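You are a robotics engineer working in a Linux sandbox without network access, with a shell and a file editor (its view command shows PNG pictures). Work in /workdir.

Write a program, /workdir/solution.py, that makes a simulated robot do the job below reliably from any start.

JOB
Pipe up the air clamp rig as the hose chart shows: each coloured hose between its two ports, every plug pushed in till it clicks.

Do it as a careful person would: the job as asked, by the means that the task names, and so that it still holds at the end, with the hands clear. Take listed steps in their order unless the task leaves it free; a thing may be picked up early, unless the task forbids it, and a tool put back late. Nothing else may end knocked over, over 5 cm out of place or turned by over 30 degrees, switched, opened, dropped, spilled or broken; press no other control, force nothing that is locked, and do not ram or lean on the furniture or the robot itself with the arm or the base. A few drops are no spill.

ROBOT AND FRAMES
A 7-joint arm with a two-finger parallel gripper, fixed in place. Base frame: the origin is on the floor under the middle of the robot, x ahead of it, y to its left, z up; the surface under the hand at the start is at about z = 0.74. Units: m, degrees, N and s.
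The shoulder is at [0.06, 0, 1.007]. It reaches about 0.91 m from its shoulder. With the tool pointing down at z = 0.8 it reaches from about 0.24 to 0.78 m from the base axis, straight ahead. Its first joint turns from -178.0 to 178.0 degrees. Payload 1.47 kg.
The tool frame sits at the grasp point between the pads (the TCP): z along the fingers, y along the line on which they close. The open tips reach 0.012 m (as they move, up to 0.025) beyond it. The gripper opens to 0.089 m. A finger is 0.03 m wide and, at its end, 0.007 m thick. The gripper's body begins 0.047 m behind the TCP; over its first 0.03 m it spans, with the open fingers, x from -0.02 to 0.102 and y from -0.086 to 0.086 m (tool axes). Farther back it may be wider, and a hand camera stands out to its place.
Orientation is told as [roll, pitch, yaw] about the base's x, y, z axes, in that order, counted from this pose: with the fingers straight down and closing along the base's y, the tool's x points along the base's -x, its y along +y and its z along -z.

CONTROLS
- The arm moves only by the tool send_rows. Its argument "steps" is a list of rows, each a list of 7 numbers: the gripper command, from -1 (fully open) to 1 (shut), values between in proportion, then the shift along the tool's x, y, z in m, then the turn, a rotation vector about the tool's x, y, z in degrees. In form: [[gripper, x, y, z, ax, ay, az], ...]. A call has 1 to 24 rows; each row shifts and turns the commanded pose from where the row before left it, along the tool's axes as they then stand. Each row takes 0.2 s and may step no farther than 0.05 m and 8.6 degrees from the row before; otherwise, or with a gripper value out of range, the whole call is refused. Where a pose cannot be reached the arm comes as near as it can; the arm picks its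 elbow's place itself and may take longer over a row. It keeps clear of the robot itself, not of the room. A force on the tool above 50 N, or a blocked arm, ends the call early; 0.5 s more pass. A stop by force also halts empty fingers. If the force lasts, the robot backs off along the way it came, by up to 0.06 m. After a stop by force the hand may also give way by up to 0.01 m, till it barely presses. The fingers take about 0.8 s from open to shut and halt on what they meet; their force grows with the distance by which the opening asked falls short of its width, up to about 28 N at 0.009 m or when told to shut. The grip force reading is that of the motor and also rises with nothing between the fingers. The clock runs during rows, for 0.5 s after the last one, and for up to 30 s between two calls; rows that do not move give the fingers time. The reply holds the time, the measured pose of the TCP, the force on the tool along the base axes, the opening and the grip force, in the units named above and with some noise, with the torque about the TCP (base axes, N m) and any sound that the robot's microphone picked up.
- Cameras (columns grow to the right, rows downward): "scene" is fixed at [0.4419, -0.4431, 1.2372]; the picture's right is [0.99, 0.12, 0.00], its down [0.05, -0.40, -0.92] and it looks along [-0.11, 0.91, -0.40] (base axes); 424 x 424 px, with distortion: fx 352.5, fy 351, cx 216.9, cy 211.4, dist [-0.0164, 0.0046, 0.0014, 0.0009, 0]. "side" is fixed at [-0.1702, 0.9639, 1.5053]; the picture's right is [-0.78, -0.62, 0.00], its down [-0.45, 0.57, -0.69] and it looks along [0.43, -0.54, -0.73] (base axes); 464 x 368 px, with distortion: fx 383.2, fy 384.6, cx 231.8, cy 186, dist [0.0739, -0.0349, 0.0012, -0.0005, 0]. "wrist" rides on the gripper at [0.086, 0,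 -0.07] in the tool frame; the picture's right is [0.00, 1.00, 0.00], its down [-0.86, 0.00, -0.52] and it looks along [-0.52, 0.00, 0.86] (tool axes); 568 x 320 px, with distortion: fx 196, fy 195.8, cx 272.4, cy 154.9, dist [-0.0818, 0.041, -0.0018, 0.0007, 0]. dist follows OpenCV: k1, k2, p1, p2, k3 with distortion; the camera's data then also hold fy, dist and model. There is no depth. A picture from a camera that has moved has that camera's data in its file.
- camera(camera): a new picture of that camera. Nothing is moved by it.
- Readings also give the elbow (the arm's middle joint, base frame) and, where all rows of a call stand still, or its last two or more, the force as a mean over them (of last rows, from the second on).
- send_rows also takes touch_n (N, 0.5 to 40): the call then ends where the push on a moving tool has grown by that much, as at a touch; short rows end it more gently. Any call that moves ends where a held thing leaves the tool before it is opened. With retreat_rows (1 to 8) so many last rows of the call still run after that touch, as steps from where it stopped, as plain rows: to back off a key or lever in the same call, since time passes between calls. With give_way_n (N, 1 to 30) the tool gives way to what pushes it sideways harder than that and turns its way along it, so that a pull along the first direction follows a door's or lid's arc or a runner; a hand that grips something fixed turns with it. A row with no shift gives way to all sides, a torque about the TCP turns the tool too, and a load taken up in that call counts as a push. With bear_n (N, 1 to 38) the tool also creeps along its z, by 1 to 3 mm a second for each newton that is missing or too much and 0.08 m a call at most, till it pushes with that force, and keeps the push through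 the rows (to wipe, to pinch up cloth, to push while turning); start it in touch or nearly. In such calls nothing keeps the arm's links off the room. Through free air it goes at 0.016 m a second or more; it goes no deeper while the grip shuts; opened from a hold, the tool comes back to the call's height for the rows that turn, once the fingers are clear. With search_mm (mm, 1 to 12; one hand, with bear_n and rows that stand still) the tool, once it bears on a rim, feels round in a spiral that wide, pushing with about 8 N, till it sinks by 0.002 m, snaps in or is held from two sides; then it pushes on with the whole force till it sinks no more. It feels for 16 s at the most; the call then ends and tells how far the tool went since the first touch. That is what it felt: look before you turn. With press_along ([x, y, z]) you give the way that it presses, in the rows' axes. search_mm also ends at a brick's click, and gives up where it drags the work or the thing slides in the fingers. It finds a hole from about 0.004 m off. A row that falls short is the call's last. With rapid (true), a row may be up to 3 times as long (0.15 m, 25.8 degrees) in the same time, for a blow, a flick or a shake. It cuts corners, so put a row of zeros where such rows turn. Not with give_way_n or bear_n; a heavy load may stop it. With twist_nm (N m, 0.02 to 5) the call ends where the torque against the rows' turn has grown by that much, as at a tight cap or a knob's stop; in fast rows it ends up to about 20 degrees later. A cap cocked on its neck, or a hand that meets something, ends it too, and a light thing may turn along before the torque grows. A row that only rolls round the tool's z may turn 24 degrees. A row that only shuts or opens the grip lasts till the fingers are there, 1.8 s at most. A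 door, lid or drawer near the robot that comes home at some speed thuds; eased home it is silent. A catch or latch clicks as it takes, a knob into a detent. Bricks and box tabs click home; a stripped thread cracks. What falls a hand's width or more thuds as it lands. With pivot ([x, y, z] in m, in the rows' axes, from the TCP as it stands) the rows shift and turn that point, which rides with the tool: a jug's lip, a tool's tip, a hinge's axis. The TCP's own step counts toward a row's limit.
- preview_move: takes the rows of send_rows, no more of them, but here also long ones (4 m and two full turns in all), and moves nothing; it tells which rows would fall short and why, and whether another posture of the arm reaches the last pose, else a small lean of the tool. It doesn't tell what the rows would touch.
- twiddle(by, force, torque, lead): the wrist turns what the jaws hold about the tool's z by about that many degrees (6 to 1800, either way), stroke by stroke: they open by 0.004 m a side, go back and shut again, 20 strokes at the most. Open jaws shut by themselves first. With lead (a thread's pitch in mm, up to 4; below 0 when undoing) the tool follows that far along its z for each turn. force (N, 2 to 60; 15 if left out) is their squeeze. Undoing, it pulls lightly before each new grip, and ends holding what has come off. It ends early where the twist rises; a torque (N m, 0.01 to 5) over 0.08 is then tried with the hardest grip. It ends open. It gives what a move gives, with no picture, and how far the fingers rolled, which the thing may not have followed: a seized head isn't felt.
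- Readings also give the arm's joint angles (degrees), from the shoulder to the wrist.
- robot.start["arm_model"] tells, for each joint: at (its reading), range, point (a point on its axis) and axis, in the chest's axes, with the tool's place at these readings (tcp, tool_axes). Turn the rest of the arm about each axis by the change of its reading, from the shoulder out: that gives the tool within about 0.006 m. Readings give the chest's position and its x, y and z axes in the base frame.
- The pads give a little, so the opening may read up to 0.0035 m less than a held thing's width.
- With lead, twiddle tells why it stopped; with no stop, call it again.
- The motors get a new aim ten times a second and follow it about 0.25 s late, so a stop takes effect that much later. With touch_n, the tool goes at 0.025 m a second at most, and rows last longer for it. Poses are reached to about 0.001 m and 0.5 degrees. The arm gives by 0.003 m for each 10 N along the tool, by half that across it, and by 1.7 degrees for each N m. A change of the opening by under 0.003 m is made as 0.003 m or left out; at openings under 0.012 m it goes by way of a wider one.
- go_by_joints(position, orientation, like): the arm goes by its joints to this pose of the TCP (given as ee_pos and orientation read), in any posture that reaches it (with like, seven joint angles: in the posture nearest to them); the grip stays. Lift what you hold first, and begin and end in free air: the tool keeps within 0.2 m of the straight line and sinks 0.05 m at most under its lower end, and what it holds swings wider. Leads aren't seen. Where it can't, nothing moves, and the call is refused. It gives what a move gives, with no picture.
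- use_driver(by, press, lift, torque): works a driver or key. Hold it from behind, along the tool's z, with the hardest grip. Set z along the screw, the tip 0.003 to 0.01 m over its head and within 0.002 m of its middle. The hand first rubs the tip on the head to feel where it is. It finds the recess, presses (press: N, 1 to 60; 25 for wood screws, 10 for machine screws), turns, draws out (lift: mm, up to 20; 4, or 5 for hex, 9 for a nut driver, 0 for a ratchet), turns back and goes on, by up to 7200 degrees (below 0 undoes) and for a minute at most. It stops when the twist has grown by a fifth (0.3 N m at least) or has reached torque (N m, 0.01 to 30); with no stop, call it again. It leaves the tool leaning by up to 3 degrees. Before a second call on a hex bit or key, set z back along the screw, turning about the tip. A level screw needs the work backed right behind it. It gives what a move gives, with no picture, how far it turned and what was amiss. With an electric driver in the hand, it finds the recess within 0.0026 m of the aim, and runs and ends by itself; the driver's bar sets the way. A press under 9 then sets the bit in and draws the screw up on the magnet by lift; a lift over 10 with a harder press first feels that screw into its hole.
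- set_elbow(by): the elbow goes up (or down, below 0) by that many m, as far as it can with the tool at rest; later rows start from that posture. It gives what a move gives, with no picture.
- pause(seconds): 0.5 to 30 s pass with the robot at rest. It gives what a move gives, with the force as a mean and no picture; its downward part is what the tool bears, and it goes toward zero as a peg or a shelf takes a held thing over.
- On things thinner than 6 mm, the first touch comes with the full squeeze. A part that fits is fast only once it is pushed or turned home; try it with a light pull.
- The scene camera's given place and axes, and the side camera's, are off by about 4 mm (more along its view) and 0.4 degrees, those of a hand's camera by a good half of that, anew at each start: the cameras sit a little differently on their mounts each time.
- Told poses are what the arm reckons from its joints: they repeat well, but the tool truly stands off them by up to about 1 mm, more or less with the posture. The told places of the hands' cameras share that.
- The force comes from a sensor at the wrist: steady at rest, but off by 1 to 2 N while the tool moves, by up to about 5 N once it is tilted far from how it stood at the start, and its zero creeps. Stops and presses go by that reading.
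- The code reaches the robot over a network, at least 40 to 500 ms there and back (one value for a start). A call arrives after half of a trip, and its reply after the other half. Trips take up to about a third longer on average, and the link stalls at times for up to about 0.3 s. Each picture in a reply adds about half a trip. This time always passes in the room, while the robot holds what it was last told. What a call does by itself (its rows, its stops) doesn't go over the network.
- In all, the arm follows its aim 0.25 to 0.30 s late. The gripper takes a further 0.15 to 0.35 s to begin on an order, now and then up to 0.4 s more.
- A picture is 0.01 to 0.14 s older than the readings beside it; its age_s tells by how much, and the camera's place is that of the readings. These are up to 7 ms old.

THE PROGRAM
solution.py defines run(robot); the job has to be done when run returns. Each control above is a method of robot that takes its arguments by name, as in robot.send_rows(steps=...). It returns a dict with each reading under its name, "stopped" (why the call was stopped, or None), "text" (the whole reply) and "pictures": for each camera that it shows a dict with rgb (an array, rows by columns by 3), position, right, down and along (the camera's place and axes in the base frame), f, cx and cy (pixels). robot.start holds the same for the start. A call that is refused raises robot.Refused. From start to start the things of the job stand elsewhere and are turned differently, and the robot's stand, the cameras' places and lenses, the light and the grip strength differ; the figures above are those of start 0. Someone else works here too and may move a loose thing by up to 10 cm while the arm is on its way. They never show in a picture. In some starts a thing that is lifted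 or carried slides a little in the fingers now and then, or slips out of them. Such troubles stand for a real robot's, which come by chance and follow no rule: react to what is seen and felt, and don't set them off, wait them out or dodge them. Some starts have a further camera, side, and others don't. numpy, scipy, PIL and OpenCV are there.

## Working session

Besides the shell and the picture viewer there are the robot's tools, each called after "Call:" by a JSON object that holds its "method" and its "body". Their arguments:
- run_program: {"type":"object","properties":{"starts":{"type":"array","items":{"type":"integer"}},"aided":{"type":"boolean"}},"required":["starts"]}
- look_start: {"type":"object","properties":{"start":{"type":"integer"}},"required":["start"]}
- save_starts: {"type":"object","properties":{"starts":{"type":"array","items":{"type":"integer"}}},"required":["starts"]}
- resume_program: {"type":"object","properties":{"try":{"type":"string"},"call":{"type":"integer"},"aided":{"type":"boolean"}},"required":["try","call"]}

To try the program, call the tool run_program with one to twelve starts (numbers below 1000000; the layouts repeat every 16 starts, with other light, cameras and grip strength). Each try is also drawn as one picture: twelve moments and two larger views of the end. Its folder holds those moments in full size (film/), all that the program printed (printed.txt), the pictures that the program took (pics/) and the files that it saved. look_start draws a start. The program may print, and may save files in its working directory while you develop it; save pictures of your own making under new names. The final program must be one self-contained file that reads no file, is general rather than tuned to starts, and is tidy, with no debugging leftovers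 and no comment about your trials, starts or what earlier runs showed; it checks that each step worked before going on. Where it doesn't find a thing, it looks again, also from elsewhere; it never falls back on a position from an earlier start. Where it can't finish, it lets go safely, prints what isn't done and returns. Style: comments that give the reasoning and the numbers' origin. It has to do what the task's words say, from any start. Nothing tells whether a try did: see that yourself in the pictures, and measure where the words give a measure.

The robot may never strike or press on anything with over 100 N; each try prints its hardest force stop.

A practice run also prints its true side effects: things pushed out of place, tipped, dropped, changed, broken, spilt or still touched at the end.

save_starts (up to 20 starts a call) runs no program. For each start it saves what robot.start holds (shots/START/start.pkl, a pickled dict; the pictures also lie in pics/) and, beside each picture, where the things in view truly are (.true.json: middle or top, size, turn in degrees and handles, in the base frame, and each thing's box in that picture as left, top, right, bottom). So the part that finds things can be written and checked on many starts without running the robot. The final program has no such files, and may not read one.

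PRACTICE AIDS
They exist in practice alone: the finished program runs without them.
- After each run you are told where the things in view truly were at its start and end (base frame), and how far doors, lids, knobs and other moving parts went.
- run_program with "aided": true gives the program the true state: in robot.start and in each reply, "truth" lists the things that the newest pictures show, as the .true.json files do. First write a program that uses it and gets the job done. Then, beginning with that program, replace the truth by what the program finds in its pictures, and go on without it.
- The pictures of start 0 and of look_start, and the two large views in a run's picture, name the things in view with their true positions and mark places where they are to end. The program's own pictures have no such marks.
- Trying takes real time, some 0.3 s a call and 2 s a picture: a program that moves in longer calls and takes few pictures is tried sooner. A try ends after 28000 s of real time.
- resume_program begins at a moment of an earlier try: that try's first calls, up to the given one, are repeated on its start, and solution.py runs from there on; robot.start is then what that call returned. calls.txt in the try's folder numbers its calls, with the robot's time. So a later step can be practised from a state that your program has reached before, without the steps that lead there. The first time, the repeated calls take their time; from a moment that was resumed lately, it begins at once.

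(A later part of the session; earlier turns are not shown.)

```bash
                s.log.append((name, k, {'refused': str(e)})); D('REFUSED', name, e); raise
            s.log.append((name, k, s.strip(r))); return r
        return call
LR=[None]; DBG=[]; EV=[]; _print=print
def D(*a): DBG.append(f"[{len(LR[0].log)-1 if LR[0] else 0}] "+' '.join(str(x) for x in a))
def print(*a):
    D('>>',*a)
    if 'has clicked' not in a[0]: _print(f"[{len(LR[0].log)-1 if LR[0] else 0}]",*a)
def L(rig,p): return (rig.local(p)*1e3).round().astype(int).tolist()
def PL(rig,p): return f"{p.colour} {L(rig,p.pos)} y{wrap(p.yaw-rig.yaw):.0f} r{p.rise:.0f}"
def GR(rig,g): return f"{L(rig,g.pos)} y{wrap(g.yaw-rig.yaw):.0f} ro{g.roll:.0f} p{g.pitch:.0f} gap{g.gap*1e3:.0f} bite{g.bite*1e3:.1f}"
def _wrap(cls,name,before=None,after=None):
    if not hasattr(cls,name): return
    f=getattr(cls,name)
    def g(s,*a,**k):
        if before: before(s,*a,**k)
        r=f(s,*a,**k)
        if after: after(s,r,*a,**k)
        return r
    setattr(cls,name,g)
def _truth(s):
    for n,k,r in reversed(LR[0].log):
        if 'truth' in r:
            t=r['truth']; t=t['things'] if isinstance(t,dict) else t; out=[]
            for x in t:
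                if x['name'].endswith('hose plug'):
                    p=Plug(x['name'].split()[0],x['centre'],x['yaw']+90,x['tilt']-90); p.pos=p.pos-0.0075*p.axis; out.append(p)
            return out
    return []
def _near(s,p,colour):
    t=[q for q in _truth(s) if q.colour==colour]
    return min(t,key=lambda q:np.linalg.norm(q.pos-p)) if t else None
def _surveyed(s,r,*a,**k):
    EV.append(('survey',len(LR[0].log)-1,len(r.views),dict(s.seated)))
    D('SURVEY',' | '.join(PL(s.rig,p) for c in COLOURS for p in r.loose[c]),'MISSING',[c for c in COLOURS if len(r.loose[c])+len(r.ends[c])<2])
def _closely(s,r,scene,plug,*a):
    q=_near(s,r.pos,r.colour)
    D('  close',PL(s.rig,r),'moved',(s.rig.axes@(r.pos-plug.pos)*1e3).round(1),*(('ERR',(s.rig.axes@(r.pos-q.pos)*1e3).round(1),round(wrap(r.yaw-q.yaw)),round(r.rise-q.rise)) if q else ()))
def _seen(h,r,views):
    v=views[-1]; m=np.average(h.middles,axis=0,weights=h.weights)
    q=min(_truth(None),key=lambda q:np.linalg.norm(q.pos-v.tool_pos),default=None)
    D('  hold',r,(m*1e3).round(1),'rise %.1f'%h.rise,'len',getattr(h,'length',None),*(('TRUE',((q.pos-v.tool_pos)@v.tool_axes*1e3).round(1),round(np.degrees(np.arcsin(-q.axis@v.tool_axes[:,2])))) if q else ()))
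_wrap(Job,'calibrate',after=lambda s,r:(EV.append(('calib',np.r_[s.rig.origin,s.rig.yaw],s.mount)),D('fine',s.rig.origin.round(4),round(s.rig.yaw,2),(s.mount*1e3).round(1))))
_wrap(Job,'survey',after=_surveyed)
_wrap(Job,'choose',after=lambda s,r,scene:D('  options',[(o[2].args[1].colour,o[2].args[2],round(o[0],1)) for o in s.options if o[2].func.__name__=='pipe']))
_wrap(Job,'pipe',before=lambda s,scene,plug,port,grasp,route:D('PIPE',PL(s.rig,plug),'->',PORT_NAMES[port],np.round(route,1).tolist()))
_wrap(Job,'draw',before=lambda s,grasp,shift,turn,w:(D('DRAW',GR(s.rig,grasp),(s.rig.axes@shift*1e3).round(),round(turn),w),_print('draw',end=' ')))
_wrap(Job,'look_closely',after=_closely)
_wrap(Job,'take',before=lambda s,g,y:D('  take',GR(s.rig,g)),after=lambda s,r,g,y:D('  taken gap',s.arm.gap,(s.rig.axes@(s.arm.pos-g.pos)*1e3).round(1),'j5',s.arm.reply['joint angles'][4]))
_wrap(Hold,'see',after=_seen)
Job.poked=lambda s,l:D('  poke tip',(l['tip']*1e3).round(1),'bore',(s.change*1e3).round(1),s.pushlog,s.arm.heard)
_run = run
def run(robot):
    lr = LR[0] = Logged(robot); DBG.clear(); EV.clear(); t=_time.time()
    try:
        _run(lr)
    except Exception:
        _print(traceback.format_exc()); D(traceback.format_exc())
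    finally:
        _print('clicks',sum('has clicked' in x for x in DBG),'pokes',sum('poke tip' in x for x in DBG),'real',round(_time.time()-t))
        pickle.dump(lr.log, open('log.pkl', 'wb')); pickle.dump(EV, open('ev.pkl', 'wb')); open('dbg.txt','w').write('\n'.join(DBG)+'\n')
EOF
./build.sh; python t5.py; python - <<'EOF'
import sys; sys.path.insert(0,'/workdir')
import solution as S,time
from replay import *
run='runs/009_start7'; r,m=calib(run); rig=S.Rig(*r); V=views(S,run,m)
ends=[int(l.split()[1]) for l in open(run+'/printed.txt') if l.startswith('survey')]
job=S.Job(Replay(run)); job.rig=rig; job.chart=dict(enumerate("red blue blue red yellow green black green yellow black".split()))
for k,seated in [(0,[]),(9,[0,1,2,3,4,5,8,9]),(10,[0,1,2,3,4,5,8,9])]:
    job.seated={p:job.chart[p] for p in seated}
    t=time.time(); sc=S.Scene([v for i,v in V if i<=ends[k]][-10:],rig,job.arm,job.seated); t1=time.time()
    g,a=job.choose(sc); print(S.DBG[-1],round(t1-t,1),round(time.time()-t1,1)); print(S.GR(rig,g),a.func.__name__,a.args[1:] if a.func.__name__=='draw' else '')
EOF
```

```text
runs/009_start14 0
  n 10 missed [] times 5.1 1.9
runs/009_start14 4
   yellow [ -81. -129.    4.] err [ 2.  -0.7 -2.9] -1 -1 met 0.74 BAD
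  n 10 missed [] times 4.6 2.4
runs/009_start14 7
   yellow [245. -19.  44.] err [ 0.8 -3.2 -1.2] -1 -1 met 0.86 BAD
  n 10 missed [] times 4.9 2.3
runs/009_start14 10
   yellow [244. -19.  44.] err [ 0.7 -3.2 -1.7] -3 -1 met 0.86 BAD
  n 9 missed [('yellow', [-1.0, -16.0, 45.0])] times 5.3 2.6
runs/009_start7 0
  n 10 missed [] times 4.0 2.2
runs/009_start7 5
  n 10 missed [] times 4.6 3.2
runs/009_start7 9
   yellow [  2. -19.  46.] err [ 2.2 -1.7  0.5] 1 1 met 0.67 
  n 10 missed [] times 3.5 4.6
runs/009_start7 10
   yellow [  2. -18.  45.] err [ 2.2 -1.6 -0.1] 2 -1 met 0.65 
  n 10 missed [] times 3.5 4.0
[0]   options [] 7.2 0.1
[188, -109, 26] y-12 ro0 p0 gap27 bite5.0 g 
[0]   options [] 5.7 0.1
[152, -67, 26] y43 ro0 p0 gap27 bite8.4 g 
[0]   options [] 5.5 0.4
[193, -36, 28] y-15 ro-8 p-0 gap21 bite3.4 g 
```

```bash
cd /workdir && ls && cat src/10_head.py src/20_arm.py
```

```text
build.sh
dev_tail.py
exp1.py
exp2.py
exp3.py
exp_base.py
lib0.py
pics
replay.py
runs
shots
show.py
solution.py
src
start0
t1.py
t2.py
t3.py
t4.py
t5.py
t6.py
t7.py
t8.py
tools_mont.py
v
"""Pipes up the air clamp rig as its hose chart shows."""
import functools
import itertools

import cv2
import numpy as np
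from scipy import ndimage
from scipy.optimize import least_squares
from scipy.spatial import cKDTree
from scipy.spatial.transform import Rotation

UP = np.array([0.0, 0.0, 1.0])
BENCH_ABOUT = 0.74

PORT_NAMES = ("CLAMP 1", "CLAMP 2", "VALVE A", "VALVE B", "VALVE C", "VALVE D", "VALVE P",
              "EJECTOR 3", "EJECTOR 4", "REGULATOR OUT")
PORT_ALONG = np.array([-0.310, -0.215, -0.100, -0.050, 0.0, 0.050, 0.100, 0.180, 0.245, 0.365])
PORT_HEIGHT = 0.045
BORE_RADIUS = 0.0031
FULL_GAP = 0.0887
WOOD = np.float32([170, 138, 102])
COLOURS = ("blue", "red", "yellow", "green", "black")

# Boxes round the rig's parts in its own frame, in mm: along, inward and up, each from and to.
RIG_BOXES = 0.001 * np.array(
    [(-125, 125, 10, 60, 20, 80), (-117, 68, 25, 61, 80, 104),  # valve block, its solenoids
     (-322, -203, 10, 56, 20, 76), (-368, -320, 24, 44, 35, 55),  # clamp, its rod
     (168, 257, 10, 56, 20, 76), (257, 303, 24, 44, 35, 55),  # ejector, its rod
     (343, 387, 10, 56, 20, 85), (349, 381, 17, 49, 85, 127),  # regulator, its knob
     (387, 420, 27, 39, 39, 52)]  # its nipple
    + [(u - 12, u + 12, 6, 75, 0, 20) for u in (-310, -215, -100, 100, 180, 245, 365)]  # feet
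    + [(u - 10, u + 10, 0, 10, 35, 55) for u in 1000 * PORT_ALONG])  # collars


class GiveUp(Exception):
    """The job can't be taken any further."""


class Setback(Exception):
    """A step didn't work; the robot lets go, looks again and plans anew."""


def unit(v):
    return v / np.linalg.norm(v, axis=-1, keepdims=True)


def heading(yaw):
    """The level unit vector that points yaw degrees left of the base's x."""
    return np.array([np.cos(np.radians(yaw)), np.sin(np.radians(yaw)), 0.0])


def bearing(v):
    return float(np.degrees(np.arctan2(v[1], v[0])))


def wrap(angle):
    return (angle + 180.0) % 360.0 - 180.0


def ramp(value, zero, one):
    return np.clip((value - zero) / (one - zero), 0.0, 1.0)


def lattice(box, count):
    """Points throughout a box (from and to on each axis), count to an edge."""
    ticks = [np.linspace(box[k], box[k + 1], count) for k in (0, 2, 4)]
    return np.stack(np.meshgrid(*ticks), -1).reshape(-1, 3)


def finger_reach(gap):
    """How far the tips stand beyond the TCP: 25 mm shut and 12 mm open, on an arc."""
    return 0.025 - 0.013 * (gap / FULL_GAP) ** 2


def hand_boxes(gap):
    """Boxes round the hand in the tool's axes: pad, rib, knuckle and link of each finger as the
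    wrist camera shows them, then the body and the wider part behind it."""
    tip, boxes = finger_reach(gap), []
    for wide, inner, outer, top, foot in ((15, 0, 8, 42, 0), (7, 0, 14, 42, 16),
                                          (16, 1, 19, 56, 42), (16, 1, 34, 74, 53)):
        for side in (-0.001, 0.001):
            y = sorted((side * (500 * gap + inner), side * (500 * gap + outer)))
            boxes.append((-0.001 * wide, 0.001 * wide, *y, tip - 0.001 * top, tip - 0.001 * foot))
    return boxes + [(-0.02, 0.102, -0.086, 0.086, -0.077, -0.047),
                    (-0.04, 0.102, -0.086, 0.086, -0.16, -0.077)]


# ---------------------------------------------------------------------------------- the arm

FINGERS_DOWN = np.diag([-1.0, 1.0, -1.0])


def tool_axes(yaw, roll=0.0, pitch=0.0):
    """The tool's axes (columns) with its camera looking along yaw. It is rolled about that
    heading, then pitched; a pitch below 0 points the fingers ahead."""
    return Rotation.from_euler("ZXY", [yaw, roll, pitch], degrees=True).as_matrix() @ FINGERS_DOWN


class Arm:
    """Moves the tool on straight lines and keeps the newest readings.

    Joint 7 has a dead zone just where the camera looks straight away from the shoulder, which
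    is about how the rig has to be faced. So the yaw is counted on without wrapping: a heading
    can be taken up from the side below the dead zone (winding 0) or from above it (winding -1).
    """

    def __init__(self, robot):
        self.robot = robot
        self.grip = -1.0
        self.heard = ""
        model = robot.start["arm_model"]
        point, axis = np.array(model["point"]), np.array(model["axis"])
        self.shoulder = np.array(robot.start["chest position"]) + point[1]
        self.upper = np.linalg.norm(point[3] - point[1])
        self.fore = np.linalg.norm(point[4] - point[3])
        self.crank = np.arccos(unit(point[4] - point[3]) @ unit(axis[4]))
        wrist_to_tcp = np.array(model["tcp"]) - point[5]
        self.hand = wrist_to_tcp @ unit(axis[6])
        self.offset = np.linalg.norm(wrist_to_tcp - self.hand * unit(axis[6]))
        self.take(robot.start)

    def take(self, reply):
        """Keeps the readings of a reply."""
        self.reply = reply
        self.pos = np.array(reply["ee_pos"], float)
        turn = Rotation.from_euler("xyz", reply["orientation"], degrees=True)
        self.axes = turn.as_matrix() @ FINGERS_DOWN
        yaw, self.roll, self.pitch = turn.as_euler("ZXY", degrees=True)
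        about = self.azimuth(self.pos) - reply["joint angles"][6] - 180.0
        self.yaw = about + wrap(yaw - about)
        self.gap = reply["finger_gap"]
        self.force = np.array(reply.get("mean force", reply["wrist_force"]), float)
        self.heard += str(reply.get("heard", ""))
        return reply

    def azimuth(self, pos):
        return bearing(pos - self.shoulder)

    @property
    def winding(self):
        return round((self.yaw - self.wound(self.pos, self.yaw, 0)) / 360.0)

    def wound(self, pos, yaw, winding):
        """The unwrapped yaw of a heading at pos, in that winding."""
        azimuth = self.azimuth(pos)
        return azimuth + wrap(yaw - azimuth) + 360.0 * winding

    def swing(self, pos, yaw, roll=0.0, pitch=0.0):
        """How far (degrees) the elbow must swing out of upright for a pose; inf if out of reach.

        Each angle of joint 7 puts the wrist at one place. The forearm's axis then has to lie in
        the plane of the wrist's offset and the tool's z, and only the swing can bring it there.
        """
        axes = tool_axes(yaw, roll, pitch)
        free = self.azimuth(pos) - yaw - 180.0
        joint7 = np.radians(np.clip(free + np.arange(-60.0, 61.0, 2.0), -172.0, 172.0))
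        if abs(free) > 232.0:
            return np.inf
        out = np.outer(np.cos(joint7), axes[:, 0]) - np.outer(np.sin(joint7), axes[:, 1])
        line = pos - self.hand * axes[:, 2] - self.offset * out - self.shoulder
        length = np.linalg.norm(line, axis=1)
        cos_bend = (self.fore ** 2 + length ** 2 - self.upper ** 2) / (2 * self.fore * length)
        cone = np.arccos(np.clip(cos_bend, -1, 1)) + self.crank
        line = unit(line)
        normal = np.cross(axes[:, 2], out)
        level = unit(np.cross(line, UP))
        sag = np.cross(line, level)
        a, b = np.sum(normal * level, 1), np.sum(normal * sag, 1)
        sine = -np.sum(normal * line, 1) / np.tan(cone) / np.hypot(a, b) * np.sign(a)
        swing = np.degrees(np.abs(np.arcsin(np.clip(sine, -1, 1)) - np.arctan(b / a)))
        # 6 mm short of the stretched arm, where it would lose its say over the reach.
        fits = (length < self.upper + self.fore - 0.006) & (np.abs(sine) < 1)
        return float(swing[fits].min()) if fits.any() else np.inf

    def send(self, rows, **options):
        """Sends rows of (shift, turn) with the present grip, 24 a call; True if none stopped."""
        steps = [[float(self.grip)] + [float(x) for x in row] for row in rows]
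        for first in range(0, len(steps), 24):
            if self.take(self.robot.send_rows(steps=steps[first:first + 24], **options))["stopped"]:
                return False
        return True

    def move(self, pos, yaw=None, roll=0.0, pitch=0.0, step=0.04, rest=1, **options):
        """Goes straight to a pose, step metres a row at most; True if it got there."""
        start = np.r_[self.pos, self.yaw, self.roll, self.pitch]
        goal = np.r_[pos, self.yaw if yaw is None else yaw, roll, pitch]
        way = goal - start
        count = int(max(np.linalg.norm(way[:3]) / step, np.abs(way[3:]).sum() / 8.0)) + 1
        rows, axes = [], self.axes
        for k in range(1, count + 1):
            after = tool_axes(*(start + way * k / count)[3:])
            turn = Rotation.from_matrix(axes.T @ after).as_rotvec(degrees=True)
            rows.append(np.r_[axes.T @ way[:3] / count, turn])
            axes = after
        went = self.send(rows + [np.zeros(6)] * rest, **options)
        return went and np.linalg.norm(self.pos - pos) < 0.004 and abs(self.yaw - goal[3]) < 3.0

    def shift(self, by, **options):
        """Moves by a vector in the base frame and keeps the orientation."""
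        return self.move(self.pos + by, self.yaw, self.roll, self.pitch, **options)

    def nudge(self, by):
        """Moves the motors' aim, which under a load isn't where the tool is, and lets it settle."""
        count = int(np.linalg.norm(by) / 0.004) + 1
        return self.send([np.r_[by @ self.axes / count, 0, 0, 0]] * count + [np.zeros(6)] * 2)

    def set_gap(self, gap):
        self.grip = float(np.clip(1.0 - 2.0 * gap / FULL_GAP, -1.0, 1.0))
        self.send([np.zeros(6)])

    def straighten(self, yaw):
        """Turns the hand, in free air, upright and to that yaw, with the elbow upright too. Rows
        keep whatever swing the elbow has, and a large one runs joint 1 into its stop."""
        azimuth = self.azimuth(self.pos)
        like = [azimuth, 20.0, 0.0, 100.0, 0.0, 65.0, np.clip(azimuth - yaw - 180.0, -172, 172)]
        try:
            self.take(self.robot.go_by_joints(position=self.pos.tolist(), like=like,
                                              orientation=[0.0, 0.0, float(wrap(yaw))]))
        except self.robot.Refused:
            self.move(self.pos, yaw)
```

```bash
cd /workdir && cat src/30_view.py src/40_rig.py
```

```text
# ------------------------------------------------------------------------------- the camera

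class View:
    """A picture of the wrist camera with its projection. mount corrects the told place (m) and
    axes (rad) of the camera, both in the camera's own axes."""

    def __init__(self, picture, arm, mount):
        self.rgb = np.ascontiguousarray(picture["rgb"])
        self.told_pos = np.array(picture["position"], float)
        left, _, right = np.linalg.svd(np.array([picture[k] for k in ("right", "down", "along")]))
        self.told_axes = left @ right
        self.focal = np.array([picture["f"], picture.get("fy", picture["f"])])
        self.centre = np.array([picture["cx"], picture["cy"]])
        self.dist = np.array(picture.get("dist", np.zeros(5)), float)
        self.tool_pos, self.tool_axes, self.gap = arm.pos, arm.axes, arm.gap
        self.remount(mount)

    def remount(self, mount):
        self.pos = self.told_pos + mount[:3] @ self.told_axes
        self.axes = Rotation.from_rotvec(mount[3:]).as_matrix() @ self.told_axes

    def distort(self, x, y):
        k1, k2, p1, p2, k3 = self.dist
        r2 = np.minimum(x * x + y * y, 4.0)
        gain = 1 + r2 * (k1 + r2 * (k2 + r2 * k3))
        return np.stack([x * gain + 2 * p1 * x * y + p2 * (r2 + 2 * x * x),
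                         y * gain + p1 * (r2 + 2 * y * y) + 2 * p2 * x * y], -1)

    def depth(self, points):
        return (points - self.pos) @ self.axes[2]

    def project(self, points):
        q = (points - self.pos) @ self.axes.T
        z = np.maximum(q[..., 2], 1e-3)
        return self.distort(q[..., 0] / z, q[..., 1] / z) * self.focal + self.centre

    def ray(self, pixels):
        seen = (np.asarray(pixels, float) - self.centre) / self.focal
        xy = seen.copy()
        for _ in range(12):
            xy += 0.8 * (seen - self.distort(xy[..., 0], xy[..., 1]))
        return unit(np.concatenate([xy, np.ones_like(xy[..., :1])], -1) @ self.axes)

    def on_plane(self, pixels, point, normal=UP):
        rays = self.ray(pixels)
        return self.pos + rays * (((point - self.pos) @ normal) / (rays @ normal))[..., None]

    def sample(self, image, points, outside=0.0):
        """The image's values where points (any shape by 3) are seen."""
        pixels = self.project(points).astype(np.float32).reshape(-1, 2)
        # remap takes maps of under 32767 rows and columns.
        padded = np.resize(pixels, (-(-len(pixels) // 1024), 1024, 2))
        values = cv2.remap(image, padded, None, cv2.INTER_LINEAR, borderValue=(outside,) * 4)
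        values = values.reshape((-1,) + image.shape[2:])[:len(pixels)]
        return values.reshape(points.shape[:-1] + image.shape[2:])

    def sample_few(self, image, points, outside=-20.0):
        """The same without remap's steps of 1/32 pixel, which would upset a fit."""
        return ndimage.map_coordinates(image, self.project(points).T[::-1], float, 1, cval=outside)

    def balanced(self):
        """The picture as floats, scaled so that the bench's wood has its usual colour."""
        rgb = self.rgb.astype(np.float32) + 1.0
        warmth = np.log(rgb[..., 0] / rgb[..., 2])
        wood = (warmth > 0.25) & (warmth < 0.9) & (rgb[..., 1] > 50)
        if wood.mean() < 0.03:
            return rgb
        return rgb * (WOOD / np.median(rgb[wood], axis=0))

    def paint(self, corners):
        """Where the picture is covered by convex solids, each given by its corners."""
        cover = np.zeros(self.rgb.shape[:2], np.uint8)
        for points in corners:
            points = points[self.depth(points) > 0.01]
            if len(points) > 2:
                outline = cv2.convexHull(np.round(self.project(points)).astype(np.int32))
                cv2.fillConvexPoly(cover, outline, 1)
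        return cv2.dilate(cover, np.ones((5, 5), np.uint8)) > 0

    def behind_hand(self):
        boxes = hand_boxes(self.gap)[:-2]
        cover = self.paint([self.tool_pos + lattice(box, 3) @ self.tool_axes.T for box in boxes])
        # The outer links and the body fill the picture's foot, from 26 degrees below its axis.
        cover[int(self.centre[1] + 0.48 * self.focal[1]):] = True
        return cover

    def shares(self):
        return colour_shares(self.balanced)

    @functools.cache
    def outline(self, colour):
        """Each pixel's distance from the edge of that colour, in pixels; above 0 inside it."""
        inside = cv2.resize(self.shares[colour], None, fx=3, fy=3) > 0.5
        within, without = (cv2.distanceTransform(side.astype(np.uint8), cv2.DIST_L2, 5)
                           for side in (inside, ~inside))
        return np.clip(within - without - inside + 0.5, -60, 60)[1::3, 1::3] / 3

    @functools.cache
    def unclear(self, colour, rig):
        """1 where that colour could be hidden: by the hand or by another hose. Black can only be
        told in front of the wood, as the rig, the chart and the room have black of their own."""
        others = np.max([share for name, share in self.shares.items() if name != colour], 0)
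        hidden = (others > 0.5) & (self.shares[colour] < 0.5)
        hidden = cv2.dilate(hidden.astype(np.uint8), np.ones((3, 3), np.uint8)) > 0
        if colour == "black":
            wood = (blueness(cv2.blur(self.balanced, (3, 3))) < -0.15).astype(np.uint8)
            hidden |= cv2.morphologyEx(wood, cv2.MORPH_CLOSE, np.ones((31, 31), np.uint8)) == 0
            hidden |= self.paint(rig.solids())
        return (hidden | self.behind_hand).astype(np.float32)


def blueness(rgb):
    return (rgb[..., 2] - rgb[..., 0]) / (rgb[..., 2] + rgb[..., 0] + 20.0)


def colour_shares(rgb):
    """For each colour, how much of each pixel it fills (0 to 1), from a balanced picture.

    Each measure is 0.5 about midway between the wood, lit or shaded, and the hose. Brass counts
    as yellow. Black is told from shadow by being grey where shaded wood stays brown."""
    red, green, blue = np.moveaxis(cv2.GaussianBlur(rgb, (0, 0), 0.5), -1, 0)
    total = red + green + blue + 20.0
    shares = {
        "blue": ramp((blue - np.maximum(red, green)) / total, -0.02, 0.14),
        "red": ramp((red - green - np.abs(green - blue)) / total, 0.06, 0.26),
        "green": ramp((green - np.maximum(red, blue)) / total, -0.02, 0.14),
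        "yellow": np.minimum(ramp((green - blue) / total, 0.13, 0.25),
                             ramp((red - green) / total, -0.06, 0.0)),
    }
    around = cv2.morphologyEx(total, cv2.MORPH_CLOSE, np.ones((35, 35), np.uint8))
    dark = ramp(1.0 - total / cv2.blur(around, (15, 15)), 0.1, 0.4)
    grey = ramp((red - blue) / total, 0.15, 0.07)
    plain = ramp((np.max(rgb, -1) - np.min(rgb, -1)) / total, 0.2, 0.12)
    # Where blue or green blurs into the wood, the mixture is grey as well.
    fringe = cv2.dilate(np.maximum(shares["blue"], shares["green"]), np.ones((5, 5), np.uint8))
    black = np.min([dark, grey, plain, ramp(fringe, 0.7, 0.4)], 0)
    # A highlight runs along the tube and would split it in two.
    shares["black"] = cv2.morphologyEx(black, cv2.MORPH_CLOSE, np.ones((5, 5), np.uint8))
    return shares


# ---------------------------------------------------------------------------------- the rig

class Rig:
    """The rig's frame: its origin is on the bench under port C's mouth, the first axis runs
    along the row of ports to the right, the second into the ports and the third up."""

    def __init__(self, x, y, bench, yaw):
        self.origin = np.array([x, y, bench])
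        self.bench, self.yaw = bench, yaw
        self.along, self.inward = heading(yaw - 90.0), heading(yaw)
        self.axes = np.array([self.along, self.inward, UP])
        self.ports = self.point(PORT_ALONG[:, None], 0.0, PORT_HEIGHT)

    def point(self, along, inward, up):
        return self.origin + along * self.along + inward * self.inward + up * UP

    def local(self, points):
        return (points - self.origin) @ self.axes.T

    def solids(self):
        return [self.origin + lattice(box, 2) @ self.axes for box in RIG_BOXES]

    def skin(self):
        """Points on the rig's surface, 4 mm apart."""
        points = []
        for box in RIG_BOXES:
            ticks = [np.linspace(low, high, int((high - low) / 0.004) + 2)
                     for low, high in box.reshape(3, 2)]
            grid = np.stack(np.meshgrid(*ticks), -1).reshape(-1, 3)
            points.append(grid[np.any((grid == box[0::2]) | (grid == box[1::2]), 1)])
        return self.origin + np.vstack(points) @ self.axes

    def distance(self, points):
        """How far points are from the nearest part of the rig."""
        local = self.local(points)[..., None, :]
        outside = np.maximum(RIG_BOXES[:, 0::2] - local, local - RIG_BOXES[:, 1::2])
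        return np.linalg.norm(np.maximum(outside, 0.0), axis=-1).min(-1)


def collar_spots(view, height):
    """Where small blue spots lie, if they are at that height. A collar is 15 mm across."""
    blue = (blueness(view.balanced) > 0.1).astype(np.uint8)
    _, _, stats, centres = cv2.connectedComponentsWithStats(blue)
    spots = []
    for (_, _, width, tall, area), centre in zip(stats[1:], centres[1:]):
        spot = view.on_plane(centre, height * UP)
        depth = view.depth(spot)
        size = max(width, tall) * depth / view.focal[0]
        if 0.05 < depth < 0.6 and area >= 5 and 0.007 < size < 0.04:
            spots.append(spot)
    return spots


def match_rig(spots, bench):
    """The rig whose ports meet most of the spots, and which ports do. Its ports face the robot."""
    best, best_met, best_score = None, np.zeros(len(PORT_ALONG), bool), 0.0
    if len(spots) < 2:
        return best, best_met
    tree = cKDTree(spots)
    for a, b in itertools.permutations(spots, 2):
        span, yaw = np.linalg.norm(b - a), bearing(b - a) + 90.0
        if span < 0.09 or heading(yaw) @ a < 0:
            continue
        for i, _ in np.argwhere(np.abs(PORT_ALONG - PORT_ALONG[:, None] - span) < 0.012):
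            rig = Rig(*(a - PORT_ALONG[i] * unit(b - a))[:2], bench, yaw)
            miss = tree.query(rig.ports)[0] / 0.014
            score = np.maximum(1 - miss ** 2, 0).sum()
            if score > best_score:
                best, best_met, best_score = rig, miss < 1, score
    return best, best_met


def find_bore(view, rig, port, reach):
    """The pixel of a port's bore, looked for within reach of where the rig has it, or None.

    The picture is unrolled onto the plane of the mouths, where the bore is a dark disc within
    a blue ring whatever the view."""
    cell = 0.00025
    ring = int(0.006 / cell)
    half = int(reach / cell) + ring
    ticks = np.arange(-half, half + 1) * cell
    plane = rig.ports[port] + ticks[None, :, None] * rig.along + ticks[:, None, None] * UP
    rgb = view.balanced
    blue = view.sample(np.maximum(rgb[..., 2] - 0.9 * rgb[..., 0], 0), plane)
    radius = np.hypot(*np.mgrid[-ring:ring + 1, -ring:ring + 1]) * cell
    inside = radius < 0.006
    pattern = np.clip((radius - BORE_RADIUS) / 0.001 + 0.5, 0, 1)
    pattern = ((pattern - pattern[inside].mean()) * inside).astype(np.float32)
    score = cv2.matchTemplate(blue, pattern, cv2.TM_CCORR)
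    row, col = np.array(np.unravel_index(score.argmax(), score.shape)) + ring
    turn = np.linspace(0, 2 * np.pi, 16, endpoint=False)
    rim = ndimage.map_coordinates(blue, [row + 20 * np.sin(turn), col + 20 * np.cos(turn)], order=1)
    whole = rim.min() > max(6.0, 0.2 * rim.max()) and blue[row, col] < 0.6 * np.median(rim)
    at_edge = max(abs(row - half), abs(col - half)) >= half - ring
    return view.project(plane[row, col]) if whole and not at_edge else None


def fit_rig(rig, sightings):
    """The rig and the camera's mount that best explain (view, port, pixel) sightings, with the
    median miss in pixels. The mount is held to its stated 2.5 mm and 0.25 degrees."""
    views = {id(view): view for view, _, _ in sightings}.values()

    def misses(x):
        ports = Rig(*x[:4]).ports
        for view in views:
            view.remount(x[4:])
        pixels = [view.project(ports[port]) - pixel for view, port, pixel in sightings]
        return np.r_[np.ravel(pixels) / 0.7, x[4:7] / 0.0025, x[7:] / 0.005]

    start = np.r_[rig.origin, rig.yaw, np.zeros(6)]
    scale = np.r_[[0.001] * 3, 0.1, [0.001] * 3, [0.002] * 3]
    x = least_squares(misses, start, x_scale=scale, loss="soft_l1").x
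    return Rig(*x[:4]), x[4:], 0.7 * np.median(np.abs(misses(x)[:-6]))
```

```bash
cd /workdir && cat src/50_hoses.py src/55_hand.py
```

```text
# -------------------------------------------------------------------------------- the hoses

CELL = 0.003
SLEEVE_RADIUS, TUBE_RADIUS = 0.0075, 0.003
# Along a plug from its sleeve's middle: the sleeve's half length, the nut's front, the tip.
SLEEVE_HALF, NUT_FRONT, TIP = 0.0095, 0.0165, 0.0305


class Plug:
    """A plug by its sleeve's middle, its heading and how far its tip rises (degrees)."""

    def __init__(self, colour, pos, yaw, rise=0.0):
        self.colour, self.pos, self.yaw, self.rise = colour, np.array(pos), yaw, rise
        self.axis = heading(yaw) * np.cos(np.radians(rise)) + UP * np.sin(np.radians(rise))

    def contour(self, view):
        """Points where the view should see the plug's colour end: the flanks of sleeve, taper
        and tube, and the near half of the front rim, which on a yellow plug is the nut's."""
        across = unit(np.cross(self.axis, view.pos - self.pos))
        near = np.cross(across, self.axis)
        at = 0.001 * np.array([7, 3.5, 0, -3.5, -7, -14, -21, -27])[:, None]
        radius = 0.001 * np.array([7.5] * 5 + [5, 3, 3])[:, None]
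        front, rim = (NUT_FRONT, 0.0065) if self.colour == "yellow" else (SLEEVE_HALF, 0.0075)
        turn = np.radians([-40, -20, 0, 20, 40])[:, None]
        return self.pos + np.vstack([
            at * self.axis + radius * across, at * self.axis - radius * across,
            front * self.axis + rim * (np.cos(turn) * near + np.sin(turn) * across)])

    def misses(self, views):
        """How far, in pixels, each contour point lies inside the colour; views by points."""
        return np.array([view.sample_few(view.outline(self.colour), self.contour(view))
                         for view in views])

    def shown(self, views, rig):
        """Which contour points can be seen. The rim is judged 4 mm back, as its own nut would
        pass for a yellow hose in the way."""
        back = np.r_[np.zeros(16), np.full(5, 0.004)][:, None] * self.axis
        return np.array([view.sample_few(view.unclear(self.colour, rig),
                                         self.contour(view) - back, 1.0) for view in views]) < 0.5

    def fitted(self, views, rig):
        """The plug whose contour best meets the colour's edges, and the share that meets them.
        A sixth unknown takes up how much blur swells the colour."""
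        x = np.r_[self.pos, self.yaw, self.rise, 0.0]
        scale = np.r_[[0.001] * 3, 3.0, 3.0, 0.5]

        def plug(x):
            return Plug(self.colour, x[:3], x[3], x[4])

        def misses(step):
            y = x + step * scale
            sunk = min(y[2] - rig.bench - SLEEVE_RADIUS, 0.0)
            return np.r_[(plug(y).misses(views) - y[5])[shown],
                         y[4] / 10.0, y[5] / 0.3, np.full(4, sunk / 0.001)]

        for softness in (1.5, 0.6):
            shown = plug(x).shown(views, rig)
            x = x + scale * least_squares(misses, np.zeros(6), loss="cauchy", f_scale=softness,
                                          max_nfev=20, ftol=1e-3).x
        met = np.abs(misses(np.zeros(6))[:-6]) < 1.0
        # Under two views' worth of points can't place a plug, so the lack counts as missed.
        return plug(x), met.sum() / max(len(met), 1.5 * shown.shape[1])


def carve(views, rig):
    """For each colour, the cells over the bench that two views or more show in that colour and
    next to none shows as bare."""
    ticks = [np.arange(*span, CELL) for span in ((-0.51, 0.56), (-0.40, 0.07), (CELL, 0.12))]
    grid = np.stack(np.meshgrid(*ticks, indexing="ij"), -1)
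    local = grid.reshape(-1, 3)
    cells = rig.origin + local @ rig.axes
    votes = np.zeros((len(cells), 2, len(COLOURS)), np.float32)
    for view in views:
        clear = np.stack([1 - view.unclear(colour, rig) for colour in COLOURS], -1)
        layers = np.stack([clear * np.stack([view.shares[c] for c in COLOURS], -1), clear], -2)
        # Farther than 0.42 m, a tube is under 3 pixels wide.
        near = np.flatnonzero(np.sum((cells - view.pos) ** 2, 1) < 0.42 ** 2)
        col, row = np.round(view.project(cells[near])).astype(int).T
        inside = (col >= 0) & (col < clear.shape[1]) & (row >= 0) & (row < clear.shape[0])
        near, col, row = near[inside], col[inside], row[inside]
        # The rig hides only what lies beyond the plane of its mouths.
        seen = ~(view.paint(rig.solids())[row, col] & (local[near, 1] > 0))
        votes[near[seen]] += layers[row[seen], col[seen]]
    # Two views can also pair one leg of a hose with the other, high over the bench.
    needed = np.where(local[:, 2] < 0.025, 1.5, 2.3)
    clouds = {}
    for k, colour in enumerate(COLOURS):
        filled = votes[:, 0, k] > np.maximum(needed, 0.65 * votes[:, 1, k])
        filled[filled] = rig.distance(cells[filled]) > CELL
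        # Collars, nuts and chance meetings of rays leave specks; a piece of hose is long.
        pieces, _ = ndimage.label(filled.reshape(grid.shape[:3]), np.ones((3, 3, 3)))
        long = [np.hypot(a.stop - a.start, b.stop - b.start) * CELL > 0.04
                for a, b, _ in ndimage.find_objects(pieces)]
        clouds[colour] = cells[np.array([False] + long)[pieces.ravel()]]
    return clouds


def find_plugs(colour, cloud, views, rig):
    """The plugs of a colour, best first: where its cloud is thicker than a tube and a plug's
    contour fits."""
    if not len(cloud):
        return []
    radii = np.array([np.where(view.sample(view.unclear(colour, rig), cloud, 1.0) < 0.5,
                               view.sample(view.outline(colour), cloud) * view.depth(cloud)
                               / view.focal[0], np.nan) for view in views])
    radius = np.ma.median(np.ma.masked_invalid(radii), axis=0).filled(0.0)
    found = []
    for _ in range(10):
        if radius.max() < 0.0042:
            break
        spot = cloud[radius.argmax()]
        radius[np.linalg.norm(cloud - spot, axis=1) < 0.022] = 0.0
        near = sorted(views, key=lambda view: np.linalg.norm(view.pos - spot))[:6]
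        yaw = max(range(0, 360, 15), key=lambda yaw: np.sum(
            ramp(np.abs(Plug(colour, spot, yaw).misses(near)), 3.0, 0.0)))
        plug, met = max((Plug(colour, spot, yaw + turn).fitted(near, rig) for turn in (0, 180)),
                        key=lambda fit: fit[1])
        if met > 0.62 and np.linalg.norm(plug.pos - spot) < 0.015:
            found.append((met, plug))
    plugs = []
    for met, plug in sorted(found, key=lambda fit: -fit[0]):
        if all(np.linalg.norm(plug.pos - other.pos) > 0.022 for other in plugs):
            plug.met = met
            plugs.append(plug)
    return plugs


# --------------------------------------------------------------------------- taking hold

def box_distances(points, pos, axes, boxes):
    """How far each point lies outside the nearest of some boxes in the tool's axes."""
    local = ((points - pos) @ axes)[:, None]
    boxes = np.array(boxes)
    return np.maximum(boxes[:, 0::2] - local, local - boxes[:, 1::2]).max(-1).min(-1)


def points_near(points, pos, reach):
    return points[np.linalg.norm((points - pos)[:, :2], axis=1) < reach]


class Grasp:
    """The hand's pose to take something round, of that radius, whose axis passes centre."""

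    def __init__(self, rig, centre, radius, yaw, slack, roll=0.0, pitch=0.0):
        self.yaw, self.roll, self.pitch = yaw, roll, pitch
        self.width, self.gap = 2 * radius, 2 * (radius + slack)
        self.axes = tool_axes(yaw, roll, pitch)
        self.down = self.axes[:, 2]
        # The tips go 9 mm past the axis, or as far as the bench lets their lowest corner.
        drop = 0.015 * abs(self.axes[2, 0]) + (self.gap / 2 + 0.007) * abs(self.axes[2, 1])
        self.bite = min(0.009, (centre[2] - rig.bench - drop - 0.2 * radius) / -self.down[2])
        self.pos = centre + (self.bite - finger_reach(self.width)) * self.down

    def distances(self, points):
        """How far points are from all that the hand sweeps as it comes down and shuts."""
        boxes = np.array(hand_boxes(self.gap)
                         + [(-0.015, 0.015, -self.gap / 2, self.gap / 2, 0, finger_reach(0))])
        boxes[:, 4] = -1.0
        return box_distances(points, self.pos, self.axes, boxes)


def measure_nut(view):
    """The pixel of the middle of the held nut's front edge, or None, and how strongly each half
    row beyond it shows an edge across the stem. The picture's rows run across the plug."""
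    col, row = view.project(view.tool_pos + view.tool_axes @ [-0.021, 0.0, 0.012])
    cols, rows = col + np.arange(-12.0, 12.1, 0.5), row + np.arange(-22.0, 42.0, 0.5)
    patch = cv2.remap(view.balanced, *np.float32(np.meshgrid(cols, rows)), cv2.INTER_LINEAR)
    # Brass has 0.22 of this in any shade, wood 0.09 and the steel of the stem none.
    brass = (patch[..., :2].min(-1) - patch[..., 2]) / (patch.sum(-1) + 20.0)
    middle = brass[:, np.abs(cols - col) <= 3.0].mean(1)
    falls = np.flatnonzero((middle[:-1] > 0.12) & (middle[1:] <= 0.12))
    falls = [k for k in falls if 10 <= k < 80 and middle[k - 7:k - 2].min() > 0.15]
    if not falls:
        return None, None
    k = falls[0]
    weights = ramp(brass[k - 9:k - 3].mean(0), 0.12, 0.18)
    nut = np.array([weights @ cols / weights.sum(),
                    rows[k] + 0.5 * (middle[k] - 0.12) / (middle[k] - middle[k + 1])])
    logs = np.log(patch + 12.0)
    tones = np.dstack([logs.mean(-1), 2.0 * (logs[..., 0] - logs[..., 2])])
    change = np.linalg.norm(ndimage.gaussian_filter(tones, (2.5, 1, 0), order=(1, 0, 0)), axis=-1)
    return nut, change[k:k + 44, np.abs(cols - nut[0]) <= 3.0].mean(1)


class Hold:
    """How a plug may lie in the fingers, as many weighted guesses in the tool's axes.

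    The pads set it straight sideways, but it can pivot and slide between them. The hand's camera
    looks along that same plane, so pictures and touches at the port have to settle it together.
    """
    COUNT = 40000

    def __init__(self, plug, arm):
        dice = np.random.default_rng(0)
        middle = (plug.pos - arm.pos) @ arm.axes * [1, 0, 1]
        rise = np.degrees(np.arcsin(-plug.axis @ arm.axes[:, 2]))
        # Half of the guesses stay as grasped, to within the fit. The others have slid: down,
        # and tip up, the way that the hose's weight pulls.
        slid = np.arange(self.COUNT) % 2
        spread = np.where(slid[:, None], [0.002, 0.0005, 0.0025, 10.0], [0.0008, 0.0005, 0.0005, 1.5])
        noise = dice.normal(size=(self.COUNT, 4)) * spread + slid[:, None] * [0, 0, 0.0015, 7.0]
        self.weights = np.where(slid, 0.3, 0.7)
        self.middles, self.rises = middle + noise[:, :3], rise + noise[:, 3]
        cos, sin = np.cos(np.radians(self.rises)), np.sin(np.radians(self.rises))
        self.ahead = np.stack([-cos, 0 * cos, -sin], 1)
        self.above = np.stack([sin, 0 * cos, -cos], 1)
        self.tips = self.middles + TIP * self.ahead

    def weigh(self, miss, doubt):
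        """Takes in a measurement, by each guess's miss in units of its noise. With the
        likelihood doubt the measurement is nonsense."""
        self.weights = self.weights * (np.exp(-0.5 * miss ** 2) + doubt)
        self.weights /= self.weights.sum()

    def see(self, views):
        """Takes in pictures with different backgrounds; False if they don't show the nut."""
        nuts, edges = zip(*[measure_nut(view) for view in views])
        if nuts[-1] is None:
            return False
        view = views[-1]
        nut, tip = (view.project(view.tool_pos + points @ view.tool_axes.T) for points in (
            self.middles + NUT_FRONT * self.ahead + 0.006 * self.above,
            self.tips + 0.003 * self.above))
        self.weigh((nut[:, 0] - nuts[-1][0]) / 1.0, 0.01)
        self.weigh((nut[:, 1] - nuts[-1][1]) / 0.8, 0.001)
        # The stem's end is the one edge that stays put while the background moves.
        same = [edge for other, edge in zip(nuts, edges)
                if other is not None and abs(other[1] - nuts[-1][1]) < 1.2]
        if len(same) > 1:
            length = 5.0 + 0.5 * np.prod(np.array(same) + 0.005, 0)[10:].argmax()
            self.length=length
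            self.weigh((tip[:, 1] - nut[:, 1] - length) / 0.8, 0.003)
        self.nut=nuts[-1]
        return True

    @property
    def rise(self):
        return np.average(self.rises, weights=self.weights)

    def best_tip(self, axes, inward):
        """The place of the tip that, aimed at a bore, gets in for the most guesses."""
        across = np.cross(inward, UP)
        frame = np.array([across, UP, inward]) @ axes
        tips = self.tips @ frame.T
        mean = np.average(tips, axis=0, weights=self.weights)
        ticks = np.arange(-0.0101, 0.0102, 0.0002)
        chance = np.histogram2d(*(tips - mean)[:, :2].T, bins=ticks, weights=self.weights)[0]
        best = np.unravel_index(ndimage.gaussian_filter(chance, 4.0).argmax(), chance.shape)
        return (mean + np.r_[ticks[list(best)] + 0.0001, 0.0]) @ frame

    def missed(self, arm, mouth, inward):
        """Takes in that the tip now rests on the collar's face and not in its bore."""
        tips = arm.pos + self.tips @ arm.axes.T - mouth
        depth = tips @ inward
        # Pressed with 15 N, the pads give by 1.2 mm; the bore's chamfer takes 1.2 mm as well.
        self.weigh((depth - 0.0012) / 0.0007, 0.02)
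        off = np.linalg.norm(tips - depth[:, None] * inward, axis=1)
        self.weights *= 0.03 + ramp(off, 0.0008, 0.0018)
```

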